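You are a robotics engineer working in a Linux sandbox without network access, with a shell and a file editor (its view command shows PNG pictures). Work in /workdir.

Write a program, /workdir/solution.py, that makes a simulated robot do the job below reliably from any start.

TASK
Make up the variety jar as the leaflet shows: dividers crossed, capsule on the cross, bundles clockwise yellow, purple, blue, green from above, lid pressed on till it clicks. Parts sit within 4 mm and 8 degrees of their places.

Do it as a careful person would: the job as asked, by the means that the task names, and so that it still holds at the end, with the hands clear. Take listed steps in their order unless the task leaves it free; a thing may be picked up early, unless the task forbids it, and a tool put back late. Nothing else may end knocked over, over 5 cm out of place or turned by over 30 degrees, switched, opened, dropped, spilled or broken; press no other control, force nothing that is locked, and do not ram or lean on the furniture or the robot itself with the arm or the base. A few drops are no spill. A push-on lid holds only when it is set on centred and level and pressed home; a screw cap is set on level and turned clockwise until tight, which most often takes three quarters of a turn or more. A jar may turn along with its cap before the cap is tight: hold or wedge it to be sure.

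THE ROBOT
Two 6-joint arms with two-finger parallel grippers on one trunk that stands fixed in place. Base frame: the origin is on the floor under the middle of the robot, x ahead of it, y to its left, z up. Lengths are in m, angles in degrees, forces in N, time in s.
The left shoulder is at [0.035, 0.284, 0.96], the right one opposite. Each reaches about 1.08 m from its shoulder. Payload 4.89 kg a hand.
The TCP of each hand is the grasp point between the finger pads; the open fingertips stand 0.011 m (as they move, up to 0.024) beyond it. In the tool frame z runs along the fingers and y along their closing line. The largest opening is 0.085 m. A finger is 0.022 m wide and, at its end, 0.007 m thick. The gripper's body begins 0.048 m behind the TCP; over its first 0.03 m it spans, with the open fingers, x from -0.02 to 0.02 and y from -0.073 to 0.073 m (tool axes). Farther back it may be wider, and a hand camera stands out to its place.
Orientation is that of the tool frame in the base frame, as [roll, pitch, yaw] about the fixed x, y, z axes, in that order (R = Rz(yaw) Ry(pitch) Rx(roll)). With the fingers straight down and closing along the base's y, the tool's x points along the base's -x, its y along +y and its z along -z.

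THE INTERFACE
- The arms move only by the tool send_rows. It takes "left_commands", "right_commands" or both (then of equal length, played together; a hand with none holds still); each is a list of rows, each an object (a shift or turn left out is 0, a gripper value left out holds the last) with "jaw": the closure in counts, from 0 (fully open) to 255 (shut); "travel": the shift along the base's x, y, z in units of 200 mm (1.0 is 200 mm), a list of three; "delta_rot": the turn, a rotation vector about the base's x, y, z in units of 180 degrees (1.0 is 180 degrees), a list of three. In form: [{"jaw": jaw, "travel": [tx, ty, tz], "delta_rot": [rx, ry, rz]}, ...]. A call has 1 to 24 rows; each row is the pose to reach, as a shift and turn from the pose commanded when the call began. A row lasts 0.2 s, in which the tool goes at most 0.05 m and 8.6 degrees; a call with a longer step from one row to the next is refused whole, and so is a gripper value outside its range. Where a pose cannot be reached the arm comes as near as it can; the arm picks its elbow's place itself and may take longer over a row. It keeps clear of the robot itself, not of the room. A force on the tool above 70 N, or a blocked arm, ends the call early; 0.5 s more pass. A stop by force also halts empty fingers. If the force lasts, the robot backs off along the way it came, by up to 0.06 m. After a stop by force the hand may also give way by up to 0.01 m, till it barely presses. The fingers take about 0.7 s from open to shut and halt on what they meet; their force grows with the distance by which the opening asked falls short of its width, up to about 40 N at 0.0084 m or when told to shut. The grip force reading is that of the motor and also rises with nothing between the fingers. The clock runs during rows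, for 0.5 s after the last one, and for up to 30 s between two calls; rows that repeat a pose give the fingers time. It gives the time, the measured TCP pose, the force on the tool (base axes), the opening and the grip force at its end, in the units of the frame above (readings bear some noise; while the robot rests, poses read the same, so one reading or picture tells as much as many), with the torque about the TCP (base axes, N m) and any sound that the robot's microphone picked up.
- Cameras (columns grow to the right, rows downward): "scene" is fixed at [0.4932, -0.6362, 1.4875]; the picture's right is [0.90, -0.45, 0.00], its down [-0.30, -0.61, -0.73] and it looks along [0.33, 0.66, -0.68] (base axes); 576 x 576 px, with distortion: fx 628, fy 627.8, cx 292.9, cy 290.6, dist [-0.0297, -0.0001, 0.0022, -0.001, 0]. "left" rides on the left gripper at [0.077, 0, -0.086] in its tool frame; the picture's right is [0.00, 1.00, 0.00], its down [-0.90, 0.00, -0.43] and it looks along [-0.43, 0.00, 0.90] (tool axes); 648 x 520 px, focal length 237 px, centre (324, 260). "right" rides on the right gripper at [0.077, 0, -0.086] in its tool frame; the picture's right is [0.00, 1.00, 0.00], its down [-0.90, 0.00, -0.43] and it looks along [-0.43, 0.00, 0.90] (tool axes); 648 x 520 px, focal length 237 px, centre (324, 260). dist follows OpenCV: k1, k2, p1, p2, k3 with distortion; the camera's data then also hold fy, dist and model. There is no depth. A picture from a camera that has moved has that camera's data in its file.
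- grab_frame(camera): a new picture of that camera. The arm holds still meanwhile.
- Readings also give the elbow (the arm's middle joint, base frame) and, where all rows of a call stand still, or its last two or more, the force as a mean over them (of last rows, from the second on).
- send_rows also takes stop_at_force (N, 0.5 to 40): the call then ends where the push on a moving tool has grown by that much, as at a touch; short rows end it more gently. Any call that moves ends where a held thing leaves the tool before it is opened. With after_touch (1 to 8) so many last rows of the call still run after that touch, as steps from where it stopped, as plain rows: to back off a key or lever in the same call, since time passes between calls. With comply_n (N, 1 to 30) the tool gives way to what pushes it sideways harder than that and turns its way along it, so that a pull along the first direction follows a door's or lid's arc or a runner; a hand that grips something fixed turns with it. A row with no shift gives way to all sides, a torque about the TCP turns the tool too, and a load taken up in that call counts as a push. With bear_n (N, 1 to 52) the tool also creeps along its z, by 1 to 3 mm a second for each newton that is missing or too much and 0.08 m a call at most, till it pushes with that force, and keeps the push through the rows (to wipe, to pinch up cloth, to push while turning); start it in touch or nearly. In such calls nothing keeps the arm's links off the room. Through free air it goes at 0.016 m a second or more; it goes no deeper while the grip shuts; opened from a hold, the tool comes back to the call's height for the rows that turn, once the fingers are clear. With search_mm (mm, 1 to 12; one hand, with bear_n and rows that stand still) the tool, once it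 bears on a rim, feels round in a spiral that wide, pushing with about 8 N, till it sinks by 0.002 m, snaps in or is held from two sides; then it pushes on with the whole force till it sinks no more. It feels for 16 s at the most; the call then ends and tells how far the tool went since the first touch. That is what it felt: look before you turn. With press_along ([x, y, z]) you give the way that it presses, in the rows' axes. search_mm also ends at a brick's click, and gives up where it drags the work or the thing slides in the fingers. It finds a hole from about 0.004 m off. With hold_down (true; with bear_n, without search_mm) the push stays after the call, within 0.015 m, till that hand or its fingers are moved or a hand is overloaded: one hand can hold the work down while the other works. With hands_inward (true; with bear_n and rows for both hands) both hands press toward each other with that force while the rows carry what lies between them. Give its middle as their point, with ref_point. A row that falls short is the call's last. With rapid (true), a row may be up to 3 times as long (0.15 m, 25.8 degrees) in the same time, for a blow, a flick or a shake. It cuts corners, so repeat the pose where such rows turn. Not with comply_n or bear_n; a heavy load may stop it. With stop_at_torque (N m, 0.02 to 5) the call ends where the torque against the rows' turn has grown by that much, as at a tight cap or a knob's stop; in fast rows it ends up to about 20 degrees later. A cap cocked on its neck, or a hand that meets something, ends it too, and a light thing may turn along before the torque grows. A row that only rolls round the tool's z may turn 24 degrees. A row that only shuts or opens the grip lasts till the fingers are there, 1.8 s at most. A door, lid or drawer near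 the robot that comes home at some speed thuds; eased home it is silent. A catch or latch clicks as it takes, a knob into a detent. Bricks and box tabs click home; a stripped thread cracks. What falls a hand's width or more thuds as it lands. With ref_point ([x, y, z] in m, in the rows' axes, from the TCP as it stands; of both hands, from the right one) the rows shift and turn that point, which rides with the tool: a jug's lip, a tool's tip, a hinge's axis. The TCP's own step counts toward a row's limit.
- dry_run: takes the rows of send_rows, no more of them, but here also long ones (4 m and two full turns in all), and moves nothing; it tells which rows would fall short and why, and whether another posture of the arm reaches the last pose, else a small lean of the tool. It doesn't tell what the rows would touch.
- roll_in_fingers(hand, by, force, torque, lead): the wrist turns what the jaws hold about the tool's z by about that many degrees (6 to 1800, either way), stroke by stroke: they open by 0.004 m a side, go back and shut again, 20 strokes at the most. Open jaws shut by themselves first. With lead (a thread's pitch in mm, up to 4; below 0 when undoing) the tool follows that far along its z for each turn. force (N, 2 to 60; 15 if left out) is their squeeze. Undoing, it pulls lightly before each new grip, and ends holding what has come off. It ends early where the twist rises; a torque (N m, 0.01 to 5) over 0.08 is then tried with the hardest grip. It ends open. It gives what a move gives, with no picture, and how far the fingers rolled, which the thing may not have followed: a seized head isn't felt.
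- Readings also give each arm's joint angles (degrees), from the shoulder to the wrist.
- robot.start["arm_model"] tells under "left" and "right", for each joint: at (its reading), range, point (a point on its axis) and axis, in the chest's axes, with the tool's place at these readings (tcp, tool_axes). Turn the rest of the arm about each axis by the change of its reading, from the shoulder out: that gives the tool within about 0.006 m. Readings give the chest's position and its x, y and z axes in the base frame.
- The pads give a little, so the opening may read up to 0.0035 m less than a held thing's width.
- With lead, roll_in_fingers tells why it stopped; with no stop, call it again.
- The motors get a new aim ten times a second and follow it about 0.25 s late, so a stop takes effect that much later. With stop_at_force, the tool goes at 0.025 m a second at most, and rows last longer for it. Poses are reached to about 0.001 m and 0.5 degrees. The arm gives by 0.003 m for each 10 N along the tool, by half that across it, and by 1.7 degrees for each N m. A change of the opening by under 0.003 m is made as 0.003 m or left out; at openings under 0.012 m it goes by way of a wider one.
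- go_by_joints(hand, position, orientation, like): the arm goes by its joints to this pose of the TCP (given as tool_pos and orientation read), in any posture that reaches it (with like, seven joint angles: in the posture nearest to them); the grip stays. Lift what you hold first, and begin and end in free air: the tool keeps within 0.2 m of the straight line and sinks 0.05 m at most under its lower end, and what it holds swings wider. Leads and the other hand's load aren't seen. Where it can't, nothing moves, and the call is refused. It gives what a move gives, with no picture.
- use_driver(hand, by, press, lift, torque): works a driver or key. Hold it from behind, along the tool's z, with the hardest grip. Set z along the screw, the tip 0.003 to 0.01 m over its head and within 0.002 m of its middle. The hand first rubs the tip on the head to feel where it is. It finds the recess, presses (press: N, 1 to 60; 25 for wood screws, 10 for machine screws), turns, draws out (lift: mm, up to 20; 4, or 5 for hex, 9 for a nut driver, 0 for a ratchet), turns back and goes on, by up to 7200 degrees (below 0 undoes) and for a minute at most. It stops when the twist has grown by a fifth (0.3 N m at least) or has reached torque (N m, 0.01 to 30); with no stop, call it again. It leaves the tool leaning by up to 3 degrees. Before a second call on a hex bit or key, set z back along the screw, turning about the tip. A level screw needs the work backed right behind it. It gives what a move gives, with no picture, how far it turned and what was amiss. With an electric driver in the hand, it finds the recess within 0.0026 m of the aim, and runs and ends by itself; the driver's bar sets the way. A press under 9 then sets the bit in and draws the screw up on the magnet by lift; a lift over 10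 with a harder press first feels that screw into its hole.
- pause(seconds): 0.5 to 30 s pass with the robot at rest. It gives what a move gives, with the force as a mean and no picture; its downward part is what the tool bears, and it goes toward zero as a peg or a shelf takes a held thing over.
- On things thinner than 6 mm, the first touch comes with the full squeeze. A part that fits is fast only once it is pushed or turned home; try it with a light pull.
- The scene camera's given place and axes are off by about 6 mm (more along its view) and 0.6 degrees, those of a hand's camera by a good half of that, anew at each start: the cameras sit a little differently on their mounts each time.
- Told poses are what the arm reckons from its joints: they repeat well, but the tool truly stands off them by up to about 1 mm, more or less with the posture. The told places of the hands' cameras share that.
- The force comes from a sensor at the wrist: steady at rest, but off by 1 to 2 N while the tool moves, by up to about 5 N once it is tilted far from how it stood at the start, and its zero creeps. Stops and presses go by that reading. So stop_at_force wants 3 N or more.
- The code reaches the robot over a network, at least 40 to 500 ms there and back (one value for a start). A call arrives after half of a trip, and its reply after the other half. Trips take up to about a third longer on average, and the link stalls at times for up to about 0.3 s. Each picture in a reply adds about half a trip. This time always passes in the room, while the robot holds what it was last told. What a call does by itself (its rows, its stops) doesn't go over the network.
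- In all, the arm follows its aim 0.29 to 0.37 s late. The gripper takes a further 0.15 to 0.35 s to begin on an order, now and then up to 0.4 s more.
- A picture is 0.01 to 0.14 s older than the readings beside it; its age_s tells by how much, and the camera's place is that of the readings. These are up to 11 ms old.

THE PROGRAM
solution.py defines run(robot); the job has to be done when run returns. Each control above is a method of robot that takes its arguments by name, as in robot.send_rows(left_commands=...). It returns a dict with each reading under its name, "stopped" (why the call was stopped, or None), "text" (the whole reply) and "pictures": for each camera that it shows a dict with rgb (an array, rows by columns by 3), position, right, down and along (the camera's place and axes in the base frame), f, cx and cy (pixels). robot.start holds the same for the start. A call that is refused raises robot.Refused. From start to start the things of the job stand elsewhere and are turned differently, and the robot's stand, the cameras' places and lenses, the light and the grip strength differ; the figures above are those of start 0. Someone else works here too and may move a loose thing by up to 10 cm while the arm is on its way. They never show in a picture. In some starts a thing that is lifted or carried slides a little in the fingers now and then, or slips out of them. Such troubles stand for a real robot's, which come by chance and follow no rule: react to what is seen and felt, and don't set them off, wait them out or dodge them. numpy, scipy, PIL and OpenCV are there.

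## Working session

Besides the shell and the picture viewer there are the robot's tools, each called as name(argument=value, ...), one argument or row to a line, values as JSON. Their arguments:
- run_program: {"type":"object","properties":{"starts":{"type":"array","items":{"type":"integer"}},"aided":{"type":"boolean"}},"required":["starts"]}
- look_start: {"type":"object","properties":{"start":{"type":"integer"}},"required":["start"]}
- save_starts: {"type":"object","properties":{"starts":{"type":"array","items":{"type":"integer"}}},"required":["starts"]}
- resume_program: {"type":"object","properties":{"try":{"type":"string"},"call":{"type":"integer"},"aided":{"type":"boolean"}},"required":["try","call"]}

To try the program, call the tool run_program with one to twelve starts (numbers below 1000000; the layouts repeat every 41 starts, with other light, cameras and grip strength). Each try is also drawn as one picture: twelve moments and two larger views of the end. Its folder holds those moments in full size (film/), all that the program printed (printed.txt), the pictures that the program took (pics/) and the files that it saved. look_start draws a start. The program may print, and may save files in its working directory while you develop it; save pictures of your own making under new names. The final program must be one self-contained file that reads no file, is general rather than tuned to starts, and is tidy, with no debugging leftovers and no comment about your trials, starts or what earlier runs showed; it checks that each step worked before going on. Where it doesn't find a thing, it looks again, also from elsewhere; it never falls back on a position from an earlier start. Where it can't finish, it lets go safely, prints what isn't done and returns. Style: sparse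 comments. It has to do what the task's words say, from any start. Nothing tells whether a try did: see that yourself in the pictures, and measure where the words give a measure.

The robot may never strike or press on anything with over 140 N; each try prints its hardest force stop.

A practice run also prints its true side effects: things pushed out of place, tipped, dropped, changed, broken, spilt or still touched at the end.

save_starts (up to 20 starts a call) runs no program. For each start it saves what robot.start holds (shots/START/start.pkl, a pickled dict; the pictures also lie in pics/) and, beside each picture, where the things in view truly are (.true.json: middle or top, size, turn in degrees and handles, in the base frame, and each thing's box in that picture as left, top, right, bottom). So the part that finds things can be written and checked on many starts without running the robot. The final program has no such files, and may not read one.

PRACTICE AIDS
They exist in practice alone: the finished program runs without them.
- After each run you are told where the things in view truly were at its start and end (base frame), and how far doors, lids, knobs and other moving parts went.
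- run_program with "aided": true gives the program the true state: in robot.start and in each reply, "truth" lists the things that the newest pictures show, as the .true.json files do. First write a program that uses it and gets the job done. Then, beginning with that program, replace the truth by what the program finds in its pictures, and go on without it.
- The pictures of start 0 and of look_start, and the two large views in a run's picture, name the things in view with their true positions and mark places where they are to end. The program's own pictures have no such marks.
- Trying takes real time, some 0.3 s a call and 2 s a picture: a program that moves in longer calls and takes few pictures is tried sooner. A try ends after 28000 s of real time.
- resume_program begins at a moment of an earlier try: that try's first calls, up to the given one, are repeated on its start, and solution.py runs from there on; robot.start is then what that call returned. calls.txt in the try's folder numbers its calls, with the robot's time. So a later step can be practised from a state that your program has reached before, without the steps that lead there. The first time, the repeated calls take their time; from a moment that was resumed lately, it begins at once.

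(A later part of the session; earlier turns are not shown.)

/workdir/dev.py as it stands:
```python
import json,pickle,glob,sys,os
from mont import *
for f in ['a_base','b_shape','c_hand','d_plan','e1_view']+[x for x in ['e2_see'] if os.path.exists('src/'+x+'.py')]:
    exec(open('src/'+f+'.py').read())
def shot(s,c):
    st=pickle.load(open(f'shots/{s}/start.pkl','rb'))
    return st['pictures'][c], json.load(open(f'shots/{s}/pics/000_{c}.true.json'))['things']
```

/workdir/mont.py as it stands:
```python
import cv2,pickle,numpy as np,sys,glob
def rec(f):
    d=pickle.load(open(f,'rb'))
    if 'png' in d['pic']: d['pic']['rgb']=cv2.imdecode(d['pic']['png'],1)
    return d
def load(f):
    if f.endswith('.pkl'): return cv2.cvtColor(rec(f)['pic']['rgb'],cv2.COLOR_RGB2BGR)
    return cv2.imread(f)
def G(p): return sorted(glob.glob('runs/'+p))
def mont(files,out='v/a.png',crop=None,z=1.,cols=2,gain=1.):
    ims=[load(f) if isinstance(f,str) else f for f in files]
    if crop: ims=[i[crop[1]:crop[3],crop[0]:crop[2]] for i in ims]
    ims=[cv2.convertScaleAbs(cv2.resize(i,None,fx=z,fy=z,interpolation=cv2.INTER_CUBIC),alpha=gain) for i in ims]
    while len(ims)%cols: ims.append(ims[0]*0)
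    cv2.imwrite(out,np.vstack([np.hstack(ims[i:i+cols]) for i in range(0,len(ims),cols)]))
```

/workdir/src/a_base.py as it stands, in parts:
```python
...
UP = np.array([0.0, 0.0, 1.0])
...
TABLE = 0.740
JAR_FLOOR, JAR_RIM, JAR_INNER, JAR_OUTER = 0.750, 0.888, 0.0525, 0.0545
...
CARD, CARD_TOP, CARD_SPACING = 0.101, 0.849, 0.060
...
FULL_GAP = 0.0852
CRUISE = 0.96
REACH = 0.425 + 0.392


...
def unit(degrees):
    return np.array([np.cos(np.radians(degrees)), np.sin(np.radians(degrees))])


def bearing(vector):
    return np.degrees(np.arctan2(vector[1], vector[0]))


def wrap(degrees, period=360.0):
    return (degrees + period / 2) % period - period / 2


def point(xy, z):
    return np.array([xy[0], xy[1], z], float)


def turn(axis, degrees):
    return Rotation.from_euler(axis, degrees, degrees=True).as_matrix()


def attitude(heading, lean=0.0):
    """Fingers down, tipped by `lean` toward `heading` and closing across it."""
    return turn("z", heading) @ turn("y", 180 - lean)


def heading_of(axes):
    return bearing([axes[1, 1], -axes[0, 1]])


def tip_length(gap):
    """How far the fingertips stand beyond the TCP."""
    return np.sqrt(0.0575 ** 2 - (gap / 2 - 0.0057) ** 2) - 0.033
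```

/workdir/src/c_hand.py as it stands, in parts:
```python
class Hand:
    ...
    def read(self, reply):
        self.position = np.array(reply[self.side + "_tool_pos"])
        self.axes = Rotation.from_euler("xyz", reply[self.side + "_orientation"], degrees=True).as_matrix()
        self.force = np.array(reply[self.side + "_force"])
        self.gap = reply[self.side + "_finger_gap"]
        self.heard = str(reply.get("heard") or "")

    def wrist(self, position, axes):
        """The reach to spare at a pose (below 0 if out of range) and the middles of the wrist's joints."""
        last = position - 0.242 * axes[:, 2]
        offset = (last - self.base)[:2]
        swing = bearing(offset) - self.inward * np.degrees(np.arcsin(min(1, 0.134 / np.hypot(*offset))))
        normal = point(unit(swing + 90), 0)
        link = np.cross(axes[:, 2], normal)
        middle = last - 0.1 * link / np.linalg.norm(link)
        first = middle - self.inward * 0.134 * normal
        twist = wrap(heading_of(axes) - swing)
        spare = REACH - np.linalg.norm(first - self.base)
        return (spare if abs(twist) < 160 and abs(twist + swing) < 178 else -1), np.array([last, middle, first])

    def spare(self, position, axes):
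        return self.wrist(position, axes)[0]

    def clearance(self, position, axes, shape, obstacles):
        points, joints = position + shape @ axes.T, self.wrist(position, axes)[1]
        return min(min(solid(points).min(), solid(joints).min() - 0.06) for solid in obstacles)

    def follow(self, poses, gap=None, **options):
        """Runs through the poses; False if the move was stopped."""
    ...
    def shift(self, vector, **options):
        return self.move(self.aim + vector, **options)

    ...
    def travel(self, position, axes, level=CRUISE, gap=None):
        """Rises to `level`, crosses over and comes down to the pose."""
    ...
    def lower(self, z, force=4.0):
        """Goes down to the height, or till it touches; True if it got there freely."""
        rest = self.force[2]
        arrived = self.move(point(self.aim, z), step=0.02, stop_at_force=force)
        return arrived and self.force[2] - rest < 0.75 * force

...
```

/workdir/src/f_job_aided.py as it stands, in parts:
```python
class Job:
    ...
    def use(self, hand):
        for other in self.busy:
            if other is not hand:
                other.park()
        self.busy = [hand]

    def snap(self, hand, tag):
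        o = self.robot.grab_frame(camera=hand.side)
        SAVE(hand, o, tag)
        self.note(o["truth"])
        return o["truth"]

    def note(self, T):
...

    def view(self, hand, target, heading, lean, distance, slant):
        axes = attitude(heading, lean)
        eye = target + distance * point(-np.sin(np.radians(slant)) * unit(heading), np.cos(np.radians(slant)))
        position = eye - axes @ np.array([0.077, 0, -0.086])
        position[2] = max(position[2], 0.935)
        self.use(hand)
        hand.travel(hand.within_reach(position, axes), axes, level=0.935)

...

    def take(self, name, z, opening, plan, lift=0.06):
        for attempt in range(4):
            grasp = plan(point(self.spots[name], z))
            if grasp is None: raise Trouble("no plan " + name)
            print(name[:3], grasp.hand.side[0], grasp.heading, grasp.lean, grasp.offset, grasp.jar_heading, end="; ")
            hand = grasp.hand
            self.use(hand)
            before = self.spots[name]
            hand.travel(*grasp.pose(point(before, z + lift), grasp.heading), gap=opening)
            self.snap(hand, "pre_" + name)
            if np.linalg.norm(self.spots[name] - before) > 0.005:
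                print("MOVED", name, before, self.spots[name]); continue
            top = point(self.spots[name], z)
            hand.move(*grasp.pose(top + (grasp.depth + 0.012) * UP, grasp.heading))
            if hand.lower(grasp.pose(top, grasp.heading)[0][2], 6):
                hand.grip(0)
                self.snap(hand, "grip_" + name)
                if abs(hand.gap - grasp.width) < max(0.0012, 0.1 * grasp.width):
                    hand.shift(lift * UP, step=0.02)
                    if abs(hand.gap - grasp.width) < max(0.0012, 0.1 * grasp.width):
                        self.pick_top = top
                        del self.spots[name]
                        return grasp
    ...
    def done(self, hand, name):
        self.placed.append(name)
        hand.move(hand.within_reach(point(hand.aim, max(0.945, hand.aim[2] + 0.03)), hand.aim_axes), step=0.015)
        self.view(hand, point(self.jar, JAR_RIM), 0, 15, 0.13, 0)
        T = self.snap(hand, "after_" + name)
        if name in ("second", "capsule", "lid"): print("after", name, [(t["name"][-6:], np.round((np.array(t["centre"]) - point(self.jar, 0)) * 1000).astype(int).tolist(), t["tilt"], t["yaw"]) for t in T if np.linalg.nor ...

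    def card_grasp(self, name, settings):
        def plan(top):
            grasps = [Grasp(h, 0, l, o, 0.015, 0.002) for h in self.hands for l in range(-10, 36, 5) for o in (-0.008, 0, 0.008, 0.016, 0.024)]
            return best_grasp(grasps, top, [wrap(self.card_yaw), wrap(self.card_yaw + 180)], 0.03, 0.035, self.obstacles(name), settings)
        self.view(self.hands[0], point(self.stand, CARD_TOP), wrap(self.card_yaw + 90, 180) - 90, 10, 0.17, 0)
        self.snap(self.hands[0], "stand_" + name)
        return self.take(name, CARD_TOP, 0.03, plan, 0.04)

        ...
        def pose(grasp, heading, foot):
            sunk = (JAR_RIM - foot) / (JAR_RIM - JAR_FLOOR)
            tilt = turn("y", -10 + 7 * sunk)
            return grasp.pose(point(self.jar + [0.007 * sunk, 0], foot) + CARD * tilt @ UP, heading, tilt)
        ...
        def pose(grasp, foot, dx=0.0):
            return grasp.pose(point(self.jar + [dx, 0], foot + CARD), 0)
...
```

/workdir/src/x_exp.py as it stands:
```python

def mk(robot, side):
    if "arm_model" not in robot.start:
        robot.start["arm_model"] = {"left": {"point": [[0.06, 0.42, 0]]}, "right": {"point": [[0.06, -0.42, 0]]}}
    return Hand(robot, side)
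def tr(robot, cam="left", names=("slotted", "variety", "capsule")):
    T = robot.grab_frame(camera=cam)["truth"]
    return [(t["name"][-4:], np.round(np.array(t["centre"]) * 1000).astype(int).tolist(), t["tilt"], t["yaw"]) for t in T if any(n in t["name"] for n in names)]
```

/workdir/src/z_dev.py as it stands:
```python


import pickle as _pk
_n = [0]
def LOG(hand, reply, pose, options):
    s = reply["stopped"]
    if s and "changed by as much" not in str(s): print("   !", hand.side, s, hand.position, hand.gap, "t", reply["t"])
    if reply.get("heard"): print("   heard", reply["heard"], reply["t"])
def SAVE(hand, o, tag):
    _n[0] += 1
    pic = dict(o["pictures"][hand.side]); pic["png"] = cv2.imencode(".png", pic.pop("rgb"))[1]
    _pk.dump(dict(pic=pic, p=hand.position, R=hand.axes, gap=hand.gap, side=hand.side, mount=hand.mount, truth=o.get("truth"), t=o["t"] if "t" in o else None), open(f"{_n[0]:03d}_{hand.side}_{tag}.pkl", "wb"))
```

resume_program(
  try="017_start15",
  call=93,
  aided=true,
)

```text
start 15: the program ran to its end; ended at 275 s after 81 calls; force stops 0; side effects: gj capsule is still touched; picture: runs/018_start15/film.png
truly, at the start (base frame, m): slotted divider middle [0.861, 0.347, 0.798], turned -107.0 degrees; slotted divider middle [0.918, 0.33, 0.798], turned -107.0 degrees; drying capsule middle [0.79, 0.291, 0.752], turned -118.0 degrees; small bundle middle [0.859, -0.254, 0.799], turned -108.0 degrees; small bundle middle [0.773, -0.159, 0.799], turned -96.0 degrees; small bundle middle [0.769, -0.249, 0.799], turned -84.0 degrees; small bundle middle [0.863, -0.164, 0.799], turned -72.0 degrees; knobbed copper lid middle [0.827, 0.658, 0.757], turned 15.0 degrees; variety jar middle [0.775, 0.13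, 0.817], turned -90.0 degrees
truly, at the end (base frame, m): slotted divider middle [0.776, 0.13, 0.8], turned -89.0 degrees; slotted divider middle [0.776, 0.131, 0.8], turned -179.0 degrees; drying capsule middle [0.776, 0.131, 0.868], turned -75.0 degrees; small bundle middle [0.859, -0.254, 0.799], turned -108.0 degrees; small bundle middle [0.773, -0.159, 0.799], turned -96.0 degrees; small bundle middle [0.769, -0.249, 0.799], turned -84.0 degrees; small bundle middle [0.863, -0.164, 0.799], turned -72.0 degrees; knobbed copper lid middle [0.827, 0.658, 0.757], turned 15.0 degrees; variety jar middle [0.776, 0.131, 0.817], turned -90.0 degrees; divider stand middle [0.89, 0.338, 0.755], turned -107.0 degrees; leaflet middle [1.087, 0.068, 0.873], turned -88.0 degrees; bundle tray middle [0.816, -0.207, 0.748], turned -93.0 degrees
(0, 0, 0) [ 0.3  0.3 -7.9] [-0.4  0.3  0.4] 0
(1, 0, 0) [ 0.7 -0.1 -7.8] [-0.1  0.   0.2] 0
(-1, 0, 0) [-1.3  0.5 -8.2] [-0.2 -0.3  0.3] 0
(0, 1, 0) [-0.5  1.  -7.5] [-0.1 -0.3  0.3] 0
(0, -1, 0) [ 0.1 -1.4 -0.1] [ 0.4 -1.6 -0.1] [ 0.2 -0.3  1.6] 0
(1.7, 0, 0) [ 2.3  0.3 -1.1] [ 1.9  0.6 -1.2] [-0.4 -0.8  1.2] 1
(-1.7, 0, 0) [-1.4 -0.5 -0.9] [-1.3 -0.5 -0.9] [-0.3 -0.2  2.1] 1
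(0, 1.7, 0) [-0.6  1.7 -0.7] [-0.4  1.4 -0.8] [-0.5  0.   2.2] 1
(0, -1.7, 0) [ 0.4 -1.5 -0.8] [ 0.6 -1.7 -0.8] [-0.3 -0.5  1.9] 1
(1.2, 1.2, 0) [ 1.3  0.9 -0.6] [ 1.5  0.9 -0.6] [-0.3  0.4  1.5] 1
(2.5, 0, 0) [ 2.7  0.6 -1.4] [ 2.2  0.4 -1.5] [0.  0.3 1.6] 1
(0, 2.5, 0) [ 0.2  2.5 -1.3] [ 0.4  2.  -1.3] [-0.2  0.2  2. ] 1
(0, 0, 4) [ 0.1  0.8 -2.6] [-0.1  0.  -3.4] [-0.4  1.2  8.5] 1
(0, 0, -4) [ 0.  -0.6 -1.6] [ 0.3 -0.8 -2.4] [ 0.   0.3 -0.5] 1
(0, 0, 8) [ 0.   0.4 -1.3] [ 0.3  0.2 -2.3] [0.4 0.2 9.8] 1
(0, 0, -8) [ 0.3 -0.5 -0.3] [ 0.3 -0.2 -1. ] [ 0.1 -0.3  1.6] 0
(0, 0, 14) [ 0.  -0.  -0.1] [ 0.2 -0.2 -0.1] [-0.3  0.2  1.3] 0
```

```bash
cd /workdir; ls runs/017_start7/film; python3 -c "
from mont import *
f=sorted(glob.glob('runs/017_start7/film/*'))
a=load(G('017_start7/*over_first*')[0]); b=cv2.resize(load(f[-3] if 0 else [x for x in f if 'scene' in x or 1][-3]),(520,520))
cv2.imwrite('v/a.png',np.hstack([a,b]))"; tail -4 runs/017_start7/calls.txt
```

```text
00_0s.png
01_8s.png
02_14s.png
03_19s.png
04_26s.png
05_34s.png
06_48s.png
07_56s.png
08_63s.png
09_69s.png
10_76s.png
11_76s.png
41 70.7 s grab_frame
42 72.2 s send_rows
43 75.8 s send_rows
44 76.0 s grab_frame
```

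View /workdir/v/a.png

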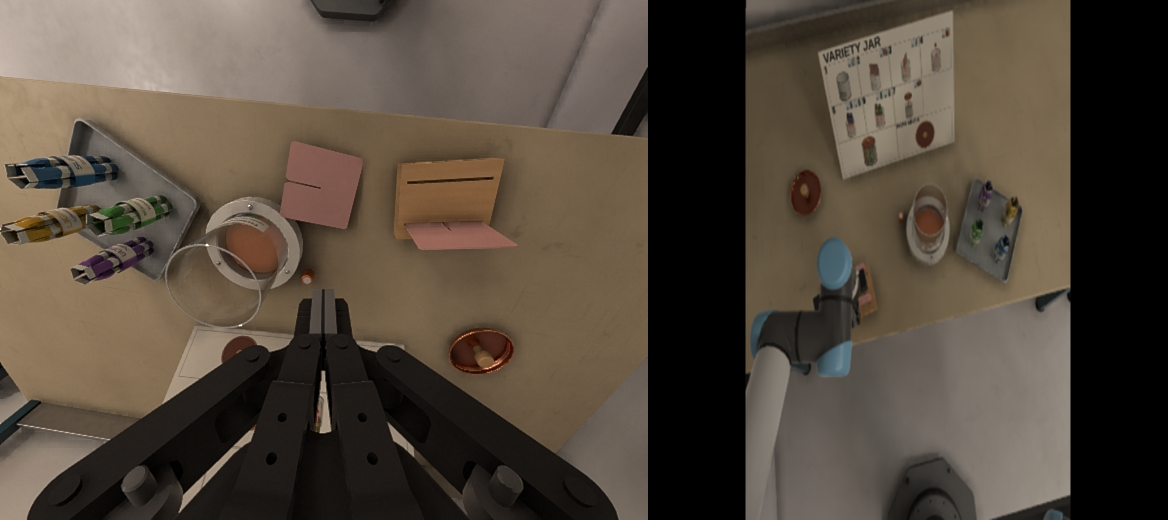

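```bash
cd /workdir; cat > exp.py <<'E'
def run(robot):
    h = mk(robot, "left")
    def card():
        T = robot.grab_frame(camera="left")["truth"]
        c = min([t for t in T if "slotted" in t["name"]], key=lambda t: t["centre"][2])
        return np.array(c["centre"]), c["yaw"], c["tilt"]
    robot.pause(seconds=1)
    c = card(); print(c)
    def drag(c, gap, F, d, da, head=0, **kw):
        tip = tip_length(gap)
        h.travel(point(c, 0.79 + tip), attitude(head), level=0.85, gap=gap)
        h.lower(TABLE + tip - 0.002, 3)
        z = h.position[2] - tip
        n = int(max(np.hypot(*d) / 0.008, abs(da) / 5, 2))
        h.follow([(h.aim + point(d, 0) * t, attitude(head + da * t)) for t in np.arange(1, n + 1) / n], bear_n=F)
        print("  touch", round(z, 4), "end", h.position, round(h.position[2] - tip, 4), h.force)
        h.aim = h.position
        h.shift(0.05 * UP)
        c1 = card(); print((gap, F, d, da), c1)
        return c1[0]
    c = drag(c[0] + [-0.01, 0.015, 0], 0.0, 3, [-0.02, 0.03], 0)
    c = drag(c, 0.0, 3, [0.0, 0.02], 0)
    c = drag(c, 0.0, 6, [0.0, -0.01], 30)
    c = drag(c, 0.07, 3, [0.0, 0.0], 40)
    c = drag(c, 0.085, 6, [0.0, 0.0], -40, head=45)
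E
cat src/a_base.py src/b_shape.py src/c_hand.py src/d_plan.py src/z_dev.py src/x_exp.py exp.py > solution.py
```

```text
(no output)
```

resume_program(
  try="017_start7",
  call=44,
  aided=true,
)

```text
start 7: the program ran to its end; ended at 119 s after 27 calls; force stops 0; side effects: none; picture: runs/019_start7/film.png
truly, at the start (base frame, m): slotted divider middle [0.644, 0.191, 0.798], turned -81.0 degrees; slotted divider middle [0.703, 0.201, 0.798], turned -81.0 degrees; drying capsule middle [0.822, 0.018, 0.752], turned 58.0 degrees; small bundle middle [0.758, -0.349, 0.799], turned -137.0 degrees; small bundle middle [0.73, -0.225, 0.799], turned -125.0 degrees; small bundle middle [0.682, -0.301, 0.799], turned -113.0 degrees; small bundle middle [0.806, -0.273, 0.799], turned -101.0 degrees; knobbed copper lid middle [0.936, 0.346, 0.757], turned 93.0 degrees; bundle tray middle [0.744, -0.287, 0.748], turned -122.0 degrees; variety jar middle [0.775, -0.07, 0.817], turned -90.0 degrees; divider stand middle [0.674, 0.196, 0.755], turned -81.0 degrees
truly, at the end (base frame, m): slotted divider middle [0.676, 0.032, 0.741], turned -23.0 degrees; slotted divider middle [0.702, 0.201, 0.798], turned -81.0 degrees; drying capsule middle [0.822, 0.018, 0.752], turned 58.0 degrees; small bundle middle [0.758, -0.349, 0.799], turned -137.0 degrees; small bundle middle [0.73, -0.225, 0.799], turned -125.0 degrees; small bundle middle [0.682, -0.301, 0.799], turned -113.0 degrees; small bundle middle [0.806, -0.273, 0.799], turned -101.0 degrees; knobbed copper lid middle [0.936, 0.346, 0.757], turned 93.0 degrees; variety jar middle [0.775, -0.07, 0.817], turned -90.0 degrees; divider stand middle [0.673, 0.196, 0.755],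 turned -81.0 degrees; bundle tray middle [0.744, -0.287, 0.748], turned -122.0 degrees; leaflet middle [1.058, 0.008, 0.873], turned -86.0 degrees
(array([0.674, 0.028, 0.756]), -6.0, 83)
  touch 0.754 end [0.6441 0.0726 0.7745] 0.7503 [ 0.2 -0.5  0. ]
(0.0, 3, [-0.02, 0.03], 0) (array([0.671, 0.029, 0.741]), -10.0, 90)
  touch 0.742 end [0.671  0.0489 0.7663] 0.7421 [ 0.1 -1.5  2.9]
(0.0, 3, [0.0, 0.02], 0) (array([0.671, 0.038, 0.741]), -10.0, 90)
  touch 0.7419 end [0.671  0.0292 0.7659] 0.7417 [0.  1.9 7.1]
(0.0, 6, [0.0, -0.01], 30) (array([0.672, 0.031, 0.741]), -6.0, 90)
  touch 0.7422 end [0.6719 0.0302 0.7586] 0.7421 [ 0.  -0.2  3. ]
(0.07, 3, [0.0, 0.0], 40) (array([0.672, 0.031, 0.741]), 3.0, 90)
  touch 0.742 end [0.6729 0.0316 0.7526] 0.7414 [-0.2 -0.3  6.7]
(0.085, 6, [0.0, 0.0], -40) (array([0.676, 0.032, 0.741]), -23.0, 90)
```

```bash
cd /workdir; python3 - <<'E'
s=open('src/a_base.py').read()
s=s.replace('''    return bearing([axes[1, 1], -axes[0, 1]])
''','''    _, _, z, w = Rotation.from_matrix(axes @ turn("y", 180)).as_quat()
    return wrap(2 * bearing([w, z]))
''').replace("REACH = 0.425 + 0.392\n","UPPER_ARM, FOREARM = 0.425, 0.392\nCAMERA = np.array([0.077, 0.0, -0.086])\n")
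open('src/a_base.py','w').write(s)
s=open('src/c_hand.py').read()
a=s.index("        normal = point(unit(swing + 90), 0)"); b=s.index("    def spare(")
s=s[:a]+'''        normal = point(unit(swing + 90), 0)
        link = np.cross(axes[:, 2], normal)
        link /= np.linalg.norm(link)
        middle = last - 0.1 * link
        first = middle - self.inward * 0.134 * normal
        arm = first - self.base
        length = np.linalg.norm(arm)
        bend = np.arccos(min(1, (FOREARM ** 2 + length ** 2 - UPPER_ARM ** 2) / (2 * FOREARM * length)))
        pitch = np.degrees(np.arccos(arm[2] / length) + bend) + bearing([link[:2] @ unit(swing), link[2]])
        twist = bearing([-link @ axes[:, 0], link @ axes[:, 1]])
        free = pitch < 266 and abs(twist) < 160 and abs(heading_of(axes) - swing) < 170
        return (UPPER_ARM + FOREARM - length if free else -1), np.array([last, middle, first])

'''+s[b:]
open('src/c_hand.py','w').write(s)
s=open('src/f_job_aided.py').read()
a=s.index("    def view(self"); b=s.index("    def take(self")
s=s[:a]+'''    def view(self, hand, target, heading=0, slant=0, height=1.03):
        eye = point(target[:2] - (height - target[2]) * np.tan(np.radians(slant)) * unit(heading), height)
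        for _ in range(30):
            lean = bearing([height - target[2], (target - eye)[:2] @ unit(heading)]) - 16
            axes = attitude(heading, max(lean, 0))
            if hand.spare(eye - axes @ CAMERA, axes) > 0.012:
                break
            eye = eye + 0.01 * point(unit(bearing(hand.base - eye)), 0)
        self.use(hand)
        hand.travel(eye - axes @ CAMERA, axes, level=0.94, gap=FULL_GAP)

    def survey(self):
        self.note(self.robot.start["truth"])
        for hand in self.hands:
            self.use(hand)
            for k, (x, y, z, l) in enumerate([(0.79, 0.42, 1.11, 6), (0.77, 0.11, 1.11, 6)]):
                hand.travel(np.array([x, -y * hand.inward, z]), attitude(0, l), gap=FULL_GAP)
                self.snap(hand, f"survey{k}")
            for k, (h, s, z) in enumerate([(0, 10, 1.04), (80, 10, 1.04), (-80, 10, 1.04), (0, 0, 1.14), (0, 35, 1.03)]):
                self.view(hand, point(self.jar, JAR_RIM), h, s, z)
                self.snap(hand, f"cal{k}")

'''+s[b:]
s=s.replace("self.view(hand, point(self.jar, JAR_RIM), 0, 15, 0.13, 0)","self.view(hand, point(self.jar, 0.86), 0, 0, 1.04)")
s=s.replace('''        self.view(self.hands[0], point(self.stand, CARD_TOP), wrap(self.card_yaw + 90, 180) - 90, 10, 0.17, 0)
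        self.snap(self.hands[0], "stand_" + name)
''','''        self.view(self.hands[0], point(self.stand, 0.82), wrap(self.card_yaw + 90, 180) - 90, 10)
        self.snap(self.hands[0], "standA_" + name)
        self.view(self.hands[0], point(self.stand, 0.82), wrap(self.card_yaw + 90, 180), 0)
        self.snap(self.hands[0], "standB_" + name)
''')
s=s.replace('''            if hand.lower(grasp.pose(top, grasp.heading)[0][2], 6):''','''            self.snap(hand, "low_" + name)
            if hand.lower(grasp.pose(top, grasp.heading)[0][2], 6):''')
open('src/f_job_aided.py','w').write(s)
E
cat src/a_base.py src/b_shape.py src/c_hand.py src/d_plan.py src/f_job_aided.py src/z_dev.py > solution.py; python3 - <<'E'
from dev import *
import types
h=Hand(types.SimpleNamespace(start=pickle.load(open('shots/0/start.pkl','rb'))),'left')
print(h.wrist(h.position,h.axes), heading_of(attitude(150,20)), heading_of(attitude(-100,-20)), heading_of(turn('y',-90)@attitude(90)))
for y in (-.3,-.2,-.1,0,.1,.2): print(y,[round(h.spare(np.array([.57,y,.741]),turn('y',-90)@attitude(s)),3) for s in (90,-90)])
E
```

```text
(np.float64(0.26652936007183325), array([[0.5249    , 0.1965    , 1.3401    ],
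       [0.42660833, 0.21490508, 1.3401    ],
       [0.45127113, 0.34661592, 1.3401    ]])) 150.0 -100.0 90.0
-0.3 [np.float64(-0.004), np.float64(-0.004)]
-0.2 [np.float64(0.082), np.float64(0.082)]
-0.1 [np.float64(0.164), np.float64(0.164)]
0 [np.float64(0.241), np.float64(0.241)]
0.1 [-1, -1]
0.2 [-1, -1]
```

run_program(
  starts=[1,4,5,6,8,10,12,13],
  aided=true,
)

```text
start 1: the program ran to its end; ended at 284 s after 188 calls; force stops 0; side effects: none; picture: runs/020_start1/film.png
truly, at the start (base frame, m): slotted divider middle [0.718, 0.231, 0.798], turned -83.0 degrees; slotted divider middle [0.777, 0.238, 0.798], turned -83.0 degrees; drying capsule middle [0.903, 0.146, 0.752], turned 129.0 degrees; small bundle middle [0.906, -0.332, 0.799], turned -100.0 degrees; small bundle middle [0.808, -0.25, 0.799], turned -88.0 degrees; small bundle middle [0.816, -0.34, 0.799], turned -76.0 degrees; small bundle middle [0.898, -0.243, 0.799], turned -64.0 degrees; knobbed copper lid middle [0.766, 0.54, 0.757], turned -173.0 degrees; bundle tray middle [0.857, -0.291, 0.748], turned -85.0 degrees; variety jar middle [0.775, 0.08, 0.817], turned -90.0 degrees; divider stand middle [0.747, 0.234, 0.755], turned -83.0 degrees
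truly, at the end (base frame, m): slotted divider middle [0.777, 0.08, 0.8], turned 90.0 degrees; slotted divider middle [0.777, 0.08, 0.8], turned 0.0 degrees; small bundle middle [0.799, 0.103, 0.805], turned -104.0 degrees; small bundle middle [0.8, 0.058, 0.805], turned -87.0 degrees; small bundle middle [0.755, 0.058, 0.805], turned -82.0 degrees; small bundle middle [0.756, 0.101, 0.805], turned -47.0 degrees; knobbed copper lid middle [0.777, 0.08, 0.894], turned -173.0 degrees
fir l -83.0 0 0 90; first down True [-0.00022695  0.0004      0.00144358] [-0.5  0.   0.6]
sec l -83.0 0 0 0; mesh [0.7902 0.7886 0.7826 0.7718]
after second [('ivider', [-1, 0, 800], 0, 90.0), ('ivider', [0, 0, 800], 180, 0.0)] [0.777 0.08 ]
cap l -15 0 0 0; SLIP capsule [-0.4 -0.4  3.1] 0 0.0176
 peck 0 [0. 0.] True [ 0.5 -0.2 -8.1] [-0.2  0.6  0.4]
after capsule [('ivider', [0, 0, 800], 0, 90.0), ('ivider', [0, 0, 800], 180, 0.0), ('apsule', [0, 0, 854], 0, 180.0)] [0.777 0.08 ]
pur r 0 15 0 0; blu r 0 10 0 0; gre r 0 0 0 0; yel r 0 5 0 15; lid l 0 0 0 0;    heard snap 276.3
after lid [('ivider', [0, 0, 800], 0, 90.0), ('ivider', [0, 0, 800], 180, 0.0), ('apsule', [0, 0, 854], 0, 180.0), ('bundle', [22, 23, 805], 0, -104.0), ('bundle', [23, -22, 805], 0, -87.0), ('bundle', [-22, -22, 805], 0, -82.0), ('bundle', [-21, 21, 805], 0, -47.0), ('er lid', [0, 0, 894], 0, -173.0)] [0.777 0.08 ]

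start 4: the program ran to its end; ended at 337 s after 190 calls; force stops 0; side effects: none; picture: runs/020_start4/film.png
truly, at the start (base frame, m): slotted divider middle [0.794, 0.17, 0.798], turned -72.0 degrees; slotted divider middle [0.851, 0.189, 0.798], turned -72.0 degrees; drying capsule middle [0.676, -0.069, 0.752], turned 3.0 degrees; small bundle middle [0.949, -0.352, 0.799], turned -112.0 degrees; small bundle middle [0.871, -0.252, 0.799], turned -100.0 degrees; small bundle middle [0.859, -0.341, 0.799], turned -88.0 degrees; small bundle middle [0.96, -0.263, 0.799], turned -76.0 degrees; knobbed copper lid middle [0.864, 0.528, 0.757], turned 128.0 degrees; variety jar middle [0.775, 0.03, 0.817], turned -90.0 degrees
truly, at the end (base frame, m): slotted divider middle [0.775, 0.029, 0.8], turned 90.0 degrees; slotted divider middle [0.776, 0.029, 0.8], turned 0.0 degrees; small bundle middle [0.798, 0.007, 0.805], turned -101.0 degrees; small bundle middle [0.755, 0.008, 0.805], turned -88.0 degrees; small bundle middle [0.754, 0.051, 0.805], turned -81.0 degrees; knobbed copper lid middle [0.776, 0.029, 0.894], turned 128.0 degrees
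fir l -72.0 0 0 90; first down True [-0.00022695  0.0002      0.00154358] [ 0.1  0.4 -0.1]
sec l -72.0 0 0 0; mesh [0.7909 0.7894 0.7882 0.784  0.7716]
after second [('ivider', [0, 0, 800], 1, 90.0), ('ivider', [0, 0, 800], 180, 0.0)] [0.776 0.029]
cap l 0 0 0 0;  peck 0 [0. 0.] True [ 0.4  0.1 -8.1] [ 0.3  0.1 -0.1]
after capsule [('ivider', [0, 0, 800], 1, 90.0), ('ivider', [0, 0, 800], 180, 0.0), ('apsule', [1, 0, 854], 0, 0.0)] [0.776 0.029]
pur r 0 5 0 30; blu r 0 0 0 0; gre r 0 0 0 0; yel r 0 10 0 0; lid l 0 0 0 0;    heard snap 327.3
after lid [('ivider', [-1, 0, 800], 0, 90.0), ('ivider', [0, 0, 800], 180, 0.0), ('apsule', [-1, 0, 854], 0, 0.0), ('bundle', [21, 21, 805], 0, -82.0), ('bundle', [22, -22, 805], 0, -101.0), ('bundle', [-21, -21, 805], 0, -88.0), ('bundle', [-22, 22, 805], 0, -81.0), ('er lid', [0, 0, 894], 0, 128.0)] [0.776 0.029]

start 5: the program ran to its end; ended at 332 s after 189 calls; force stops 0; side effects: none; picture: runs/020_start5/film.png
truly, at the start (base frame, m): slotted divider middle [0.696, 0.285, 0.798], turned -86.0 degrees; slotted divider middle [0.756, 0.289, 0.798], turned -86.0 degrees; drying capsule middle [0.724, 0.158, 0.752], turned 40.0 degrees; small bundle middle [0.808, -0.409, 0.799], turned -104.0 degrees; small bundle middle [0.716, -0.321, 0.799], turned -92.0 degrees; small bundle middle [0.718, -0.411, 0.799], turned -80.0 degrees; small bundle middle [0.806, -0.319, 0.799], turned -68.0 degrees; knobbed copper lid middle [0.705, 0.542, 0.757], turned 148.0 degrees; bundle tray middle [0.762, -0.365, 0.748], turned -89.0 degrees; variety jar middle [0.775, 0.03, 0.817], turned -90.0 degrees; divider stand middle [0.726, 0.287, 0.755], turned -86.0 degrees
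truly, at the end (base frame, m): slotted divider middle [0.776, 0.03, 0.8], turned 90.0 degrees; slotted divider middle [0.776, 0.03, 0.8], turned 0.0 degrees; small bundle middle [0.798, 0.008, 0.805], turned -93.0 degrees; small bundle middle [0.754, 0.009, 0.805], turned -76.0 degrees; small bundle middle [0.755, 0.052, 0.805], turned -68.0 degrees; knobbed copper lid middle [0.776, 0.03, 0.894], turned 148.0 degrees
fir l -86.0 0 0 90; first down True [-0.00022695  0.0004      0.00104358] [ 0.7 -0.1  0.3]
sec l -86.0 0 0 0; mesh [0.7917 0.7892 0.7876 0.7702]
after second [('ivider', [0, 0, 800], 1, 90.0), ('ivider', [0, 0, 800], 180, 0.0)] [0.776 0.03 ]
cap l 0 0 0 0;  peck 0 [0. 0.] True [ 0.  -0.1 -8.3] [0.3 0.4 0. ]
after capsule [('ivider', [0, 0, 800], 0, 90.0), ('ivider', [0, 0, 800], 180, 0.0), ('apsule', [0, -1, 854], 0, -1.0)] [0.776 0.03 ]
pur r 0 5 0 30; blu r 0 0 0 0; gre r 0 0 0 0; yel r 0 0 0 0; lid l 0 0 0 0;    heard snap 322.8
after lid [('ivider', [0, 0, 800], 0, 90.0), ('ivider', [0, 0, 800], 180, 0.0), ('apsule', [0, -1, 854], 0, -1.0), ('bundle', [22, 22, 805], 0, -69.0), ('bundle', [22, -22, 805], 0, -93.0), ('bundle', [-22, -21, 805], 0, -76.0), ('bundle', [-21, 22, 805], 0, -68.0), ('er lid', [0, 0, 894], 0, 148.0)] [0.776 0.03 ]

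start 6: the program ran to its end; ended at 369 s after 193 calls; force stops 0; side effects: none; picture: runs/020_start6/film.png
truly, at the start (base frame, m): slotted divider middle [0.68, 0.395, 0.798], turned -77.0 degrees; slotted divider middle [0.738, 0.409, 0.798], turned -77.0 degrees; drying capsule middle [0.856, 0.176, 0.752], turned -79.0 degrees; small bundle middle [0.8, -0.221, 0.799], turned -140.0 degrees; small bundle middle [0.778, -0.096, 0.799], turned -128.0 degrees; small bundle middle [0.726, -0.17, 0.799], turned -116.0 degrees; small bundle middle [0.851, -0.147, 0.799], turned -104.0 degrees; knobbed copper lid middle [0.707, 0.574, 0.757], turned 168.0 degrees; bundle tray middle [0.789, -0.159, 0.748], turned -125.0 degrees; divider stand middle [0.709, 0.402, 0.755], turned -77.0 degrees; variety jar middle [0.775, 0.13, 0.817], turned -90.0 degrees
truly, at the end (base frame, m): slotted divider middle [0.775, 0.13, 0.8], turned 90.0 degrees; slotted divider middle [0.775, 0.13, 0.8], turned 0.0 degrees; small bundle middle [0.796, 0.107, 0.805], turned -121.0 degrees; small bundle middle [0.752, 0.108, 0.805], turned -118.0 degrees; small bundle middle [0.751, 0.153, 0.805], turned -68.0 degrees; knobbed copper lid middle [0.774, 0.13, 0.894], turned 168.0 degrees; divider stand middle [0.708, 0.402, 0.755], turned -77.0 degrees
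fir l -77.0 0 0 90; first down True [-2.69467379e-05  1.00000000e-04  9.43581600e-04] [-0.2  0.4  0.4]
sec l -77.0 0 0 0; mesh [0.7902 0.7886 0.7848 0.7711]
after second [('ivider', [1, 0, 800], 0, 90.0), ('ivider', [2, 0, 800], 180, 0.0)] [0.774 0.13 ]
cap l -150 15 0 0;  peck 0 [0. 0.] True [ 0.2  0.  -8.6] [-0.4 -0.2  0.4]
after capsule [('ivider', [1, 0, 800], 0, 90.0), ('ivider', [2, 0, 800], 180, 0.0), ('apsule', [2, 0, 854], 0, 91.0)] [0.774 0.13 ]
pur r 0 20 0 15; blu l 0 0 0 0; gre l 0 5 0 0; yel r 0 10 0 30; lid l 0 0 0 0;    heard snap 358.4
after lid [('ivider', [1, 0, 800], 0, 90.0), ('ivider', [1, 0, 800], 180, 0.0), ('apsule', [1, 0, 854], 0, 91.0), ('bundle', [22, 23, 805], 0, -127.0), ('bundle', [22, -23, 805], 0, -121.0), ('bundle', [-22, -22, 805], 0, -118.0), ('bundle', [-23, 23, 805], 0, -68.0), ('er lid', [0, 0, 894], 0, 168.0)] [0.774 0.13 ]

start 8: the program ran to its end; ended at 294 s after 223 calls; force stops 0; side effects: gj light is still touched; picture: runs/020_start8/film.png
truly, at the start (base frame, m): slotted divider middle [0.774, 0.302, 0.798], turned -88.0 degrees; slotted divider middle [0.834, 0.305, 0.798], turned -88.0 degrees; drying capsule middle [0.702, -0.038, 0.752], turned -155.0 degrees; small bundle middle [0.75, -0.27, 0.799], turned -98.0 degrees; small bundle middle [0.651, -0.191, 0.799], turned -86.0 degrees; small bundle middle [0.661, -0.28, 0.799], turned -74.0 degrees; small bundle middle [0.74, -0.18, 0.799], turned -62.0 degrees; knobbed copper lid middle [0.668, 0.331, 0.757], turned 90.0 degrees; bundle tray middle [0.701, -0.23, 0.748], turned -83.0 degrees; variety jar middle [0.775, 0.08, 0.817], turned -90.0 degrees; divider stand middle [0.804, 0.304, 0.755], turned -88.0 degrees
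truly, at the end (base frame, m): slotted divider middle [0.774, 0.084, 0.801], turned 88.0 degrees; slotted divider middle [0.779, 0.113, 0.895], turned -4.0 degrees; drying capsule middle [0.808, 0.102, 0.76], turned 41.0 degrees; small bundle middle [0.799, 0.106, 0.956], turned -68.0 degrees; small bundle middle [0.651, -0.191, 0.799], turned -86.0 degrees; small bundle middle [0.74, -0.18, 0.799], turned -62.0 degrees; knobbed copper lid middle [0.668, 0.331, 0.757], turned 90.0 degrees; variety jar middle [0.776, 0.084, 0.82], turned -90.0 degrees; divider stand middle [0.8, 0.303, 0.755], turned -88.0 degrees; leaflet middle [1.07, 0.17, 0.873], turned -88.0 degrees; bundle tray middle [0.701, -0.23, 0.748], turned -83.0 degrees
fir l -88.0 0 0 90; first down False [-0.00042695  0.0002      0.00494358] [-0.4 -0.3 -0.1]
sec l -88.0 0 0 0; SLIP second [ 1.2 -0.3 11.3] 179 0.002
   ! left stopped in row 1 (left hand): the held thing left the tool; the commanded pose is now the measured one [0.7749 0.079  1.0111] 0.0 t 116.9
mesh [0.7883 0.7857 0.7855 0.7853 0.7846 0.7848 0.7845 0.7841 0.7839 0.7831
 0.7832 0.7829]
after second [('ivider', [-2, 0, 799], 16, 91.0), ('ivider', [1, 15, 887], 141, -1.0)] [0.775 0.082]
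cap l 0 0 0 0;  peck 29 [-1.5 -0.5] False [-2.  -0.3  3.5] [-0.3 -0.2 -0.5]
after capsule [('ivider', [-2, 0, 799], 16, 86.0), ('ivider', [3, 24, 894], 122, -6.0), ('apsule', [30, 17, 759], 90, -169.0)] [0.774 0.081]
pur r 0 10 0 30; TROUBLE bundle

start 10: the program ran to its end; ended at 329 s after 210 calls; force stops 0; side effects: none; picture: runs/020_start10/film.png
truly, at the start (base frame, m): slotted divider middle [0.839, 0.229, 0.798], turned -88.0 degrees; slotted divider middle [0.899, 0.231, 0.798], turned -88.0 degrees; drying capsule middle [0.669, 0.161, 0.752], turned -50.0 degrees; small bundle middle [0.804, -0.206, 0.799], turned -84.0 degrees; small bundle middle [0.687, -0.155, 0.799], turned -72.0 degrees; small bundle middle [0.72, -0.239, 0.799], turned -60.0 degrees; small bundle middle [0.771, -0.123, 0.799], turned -48.0 degrees; knobbed copper lid middle [0.695, 0.426, 0.757], turned -132.0 degrees; variety jar middle [0.775, 0.08, 0.817], turned -90.0 degrees; divider stand middle [0.869, 0.23, 0.755], turned -88.0 degrees; bundle tray middle [0.746, -0.181, 0.748], turned -69.0 degrees
truly, at the end (base frame, m): slotted divider middle [0.776, 0.08, 0.8], turned 90.0 degrees; slotted divider middle [0.776, 0.08, 0.8], turned -1.0 degrees; small bundle middle [0.801, 0.101, 0.805], turned -47.0 degrees; small bundle middle [0.798, 0.058, 0.805], turned -80.0 degrees; small bundle middle [0.754, 0.058, 0.805], turned -54.0 degrees; small bundle middle [0.754, 0.102, 0.805], turned -49.0 degrees; knobbed copper lid middle [0.777, 0.08, 0.895], turned -133.0 degrees
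fir l -88.0 0 0 90;    ! left stopped in row 3 (left hand): the held thing left the tool; the commanded pose is now the measured one [0.8389 0.2292 0.8979] 0.0 t 73.0
LOST on lift first 0.0
fir l -88.0 0 0 90; first down True [-2.69467379e-05  6.00000000e-04  1.14358160e-03] [0.1 0.  1. ]
sec l -88.0 0 0 0; mesh [0.7917 0.7902 0.7875 0.7712]
after second [('ivider', [0, 1, 800], 0, 90.0), ('ivider', [0, 1, 800], 180, 0.0)] [0.776 0.08 ]
cap l 0 0 0 0; MISSED capsule 0.0
cap l 0 0 0 0;  peck 0 [0. 0.] True [-0.2  0.1 -8.3] [0.3 0.2 0.8]
after capsule [('ivider', [0, 1, 800], 0, 90.0), ('ivider', [0, 1, 800], 180, 0.0), ('apsule', [0, 1, 854], 0, -89.0)] [0.776 0.08 ]
pur r 0 10 0 30; blu l 0 0 0 0; gre r 0 0 0 0; yel l 0 5 0 0; lid l 0 0 0 0; SLIP lid [-0.7  0.2 -4.3] 0 0.0251
after lid [('ivider', [-1, 0, 800], 0, 90.0), ('ivider', [-1, 0, 800], 179, -1.0), ('apsule', [-1, -1, 854], 0, -92.0), ('bundle', [24, 21, 805], 0, -47.0), ('bundle', [21, -22, 805], 0, -80.0), ('bundle', [-23, -22, 805], 0, -54.0), ('bundle', [-23, 22, 805], 0, -49.0), ('er lid', [0, 0, 895], 0, -133.0)] [0.777 0.08 ]

start 12: the program ran to its end; ended at 290 s after 187 calls; force stops 0; side effects: none; picture: runs/020_start12/film.png
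truly, at the start (base frame, m): slotted divider middle [0.8, 0.306, 0.798], turned -109.0 degrees; slotted divider middle [0.857, 0.287, 0.798], turned -109.0 degrees; drying capsule middle [0.625, -0.041, 0.752], turned 65.0 degrees; small bundle middle [0.931, -0.342, 0.799], turned -102.0 degrees; small bundle middle [0.837, -0.257, 0.799], turned -90.0 degrees; small bundle middle [0.841, -0.347, 0.799], turned -78.0 degrees; small bundle middle [0.927, -0.252, 0.799], turned -66.0 degrees; knobbed copper lid middle [0.871, 0.468, 0.757], turned 141.0 degrees; bundle tray middle [0.884, -0.3, 0.748], turned -87.0 degrees; variety jar middle [0.775, 0.03, 0.817], turned -90.0 degrees
truly, at the end (base frame, m): slotted divider middle [0.775, 0.03, 0.8], turned -90.0 degrees; slotted divider middle [0.775, 0.03, 0.8], turned 180.0 degrees; small bundle middle [0.798, 0.008, 0.805], turned -90.0 degrees; small bundle middle [0.754, 0.009, 0.805], turned -79.0 degrees; small bundle middle [0.754, 0.052, 0.805], turned -66.0 degrees; knobbed copper lid middle [0.776, 0.03, 0.894], turned 141.0 degrees
fir l 71.0 0 0 90; first down True [-7.26946738e-04 -1.00000000e-04  7.43581600e-04] [ 0.2  0.3 -0.2]
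sec l 71.0 0 0 0; mesh [0.7909 0.7897 0.7885 0.7715]
after second [('ivider', [-2, 0, 800], 0, -90.0), ('ivider', [-1, 0, 800], 180, -180.0)] [0.776 0.03 ]
cap l 0 0 0 0;  peck 0 [0. 0.] True [ 0.  -0.1 -8.1] [0.3 0.3 0. ]
after capsule [('ivider', [-2, 0, 800], 0, -90.0), ('ivider', [-1, 0, 800], 180, -180.0), ('apsule', [-1, 0, 854], 0, 89.0)] [0.776 0.03 ]
pur r 0 5 0 30; blu r 0 0 0 0; gre r 0 0 0 0; yel r 0 0 0 0; lid l 0 0 0 0;    heard snap 282.2
after lid [('ivider', [-1, 0, 800], 0, -90.0), ('ivider', [-1, 0, 800], 180, 180.0), ('apsule', [-1, 0, 854], 0, 89.0), ('bundle', [23, 21, 805], 0, -70.0), ('bundle', [22, -22, 805], 0, -90.0), ('bundle', [-22, -21, 805], 0, -79.0), ('bundle', [-22, 22, 805], 0, -66.0), ('er lid', [0, 0, 894], 0, 141.0)] [0.776 0.03 ]

start 13: the program ran to its end; ended at 306 s after 188 calls; force stops 0; side effects: none; picture: runs/020_start13/film.png
truly, at the start (base frame, m): slotted divider middle [0.652, 0.091, 0.798], turned -83.0 degrees; slotted divider middle [0.711, 0.098, 0.798], turned -83.0 degrees; drying capsule middle [0.904, -0.182, 0.752], turned -94.0 degrees; small bundle middle [0.83, -0.452, 0.799], turned -99.0 degrees; small bundle middle [0.732, -0.372, 0.799], turned -87.0 degrees; small bundle middle [0.741, -0.461, 0.799], turned -75.0 degrees; small bundle middle [0.821, -0.363, 0.799], turned -63.0 degrees; knobbed copper lid middle [0.944, 0.347, 0.757], turned -96.0 degrees; divider stand middle [0.681, 0.094, 0.755], turned -83.0 degrees; variety jar middle [0.775, -0.07, 0.817], turned -90.0 degrees; bundle tray middle [0.781, -0.412, 0.748], turned -84.0 degrees
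truly, at the end (base frame, m): slotted divider middle [0.778, -0.069, 0.8], turned 90.0 degrees; slotted divider middle [0.778, -0.069, 0.8], turned 1.0 degrees; small bundle middle [0.798, -0.091, 0.805], turned -86.0 degrees; small bundle middle [0.753, -0.092, 0.805], turned -80.0 degrees; small bundle middle [0.755, -0.048, 0.805], turned -61.0 degrees; knobbed copper lid middle [0.777, -0.069, 0.894], turned -97.0 degrees
fir l -83.0 0 0 90; first down True [-0.00042695  0.          0.00104358] [ 0.2 -0.5 -0.4]
sec r -83.0 0 0 0; mesh [0.7905 0.7889 0.7847 0.7712]
after second [('ivider', [1, 1, 800], 0, 90.0), ('ivider', [1, 1, 800], 180, 0.0)] [ 0.777 -0.07 ]
cap r 0 0 0 0;  peck 0 [0. 0.] True [-0.   0.2 -7.9] [-0.5 -0.4  0.3]
after capsule [('ivider', [1, 1, 800], 0, 90.0), ('ivider', [1, 1, 800], 180, 0.0), ('apsule', [1, 1, 854], 0, -90.0)] [ 0.777 -0.07 ]
pur r 0 0 0 0; blu r 0 0 0 0; gre r 0 0 0 0; SLIP green [0.9 0.4 4. ] 0 0.0372
yel r 0 0 0 0; lid l 0 0 0 0;    heard snap 297.4
after lid [('ivider', [1, 0, 800], 0, 90.0), ('ivider', [1, 0, 800], 180, 1.0), ('apsule', [2, -1, 854], 0, -90.0), ('bundle', [22, 21, 805], 0, -103.0), ('bundle', [21, -22, 805], 0, -86.0), ('bundle', [-24, -23, 805], 0, -80.0), ('bundle', [-22, 21, 805], 0, -61.0), ('er lid', [0, 0, 894], 0, -97.0)] [ 0.777 -0.069]
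```

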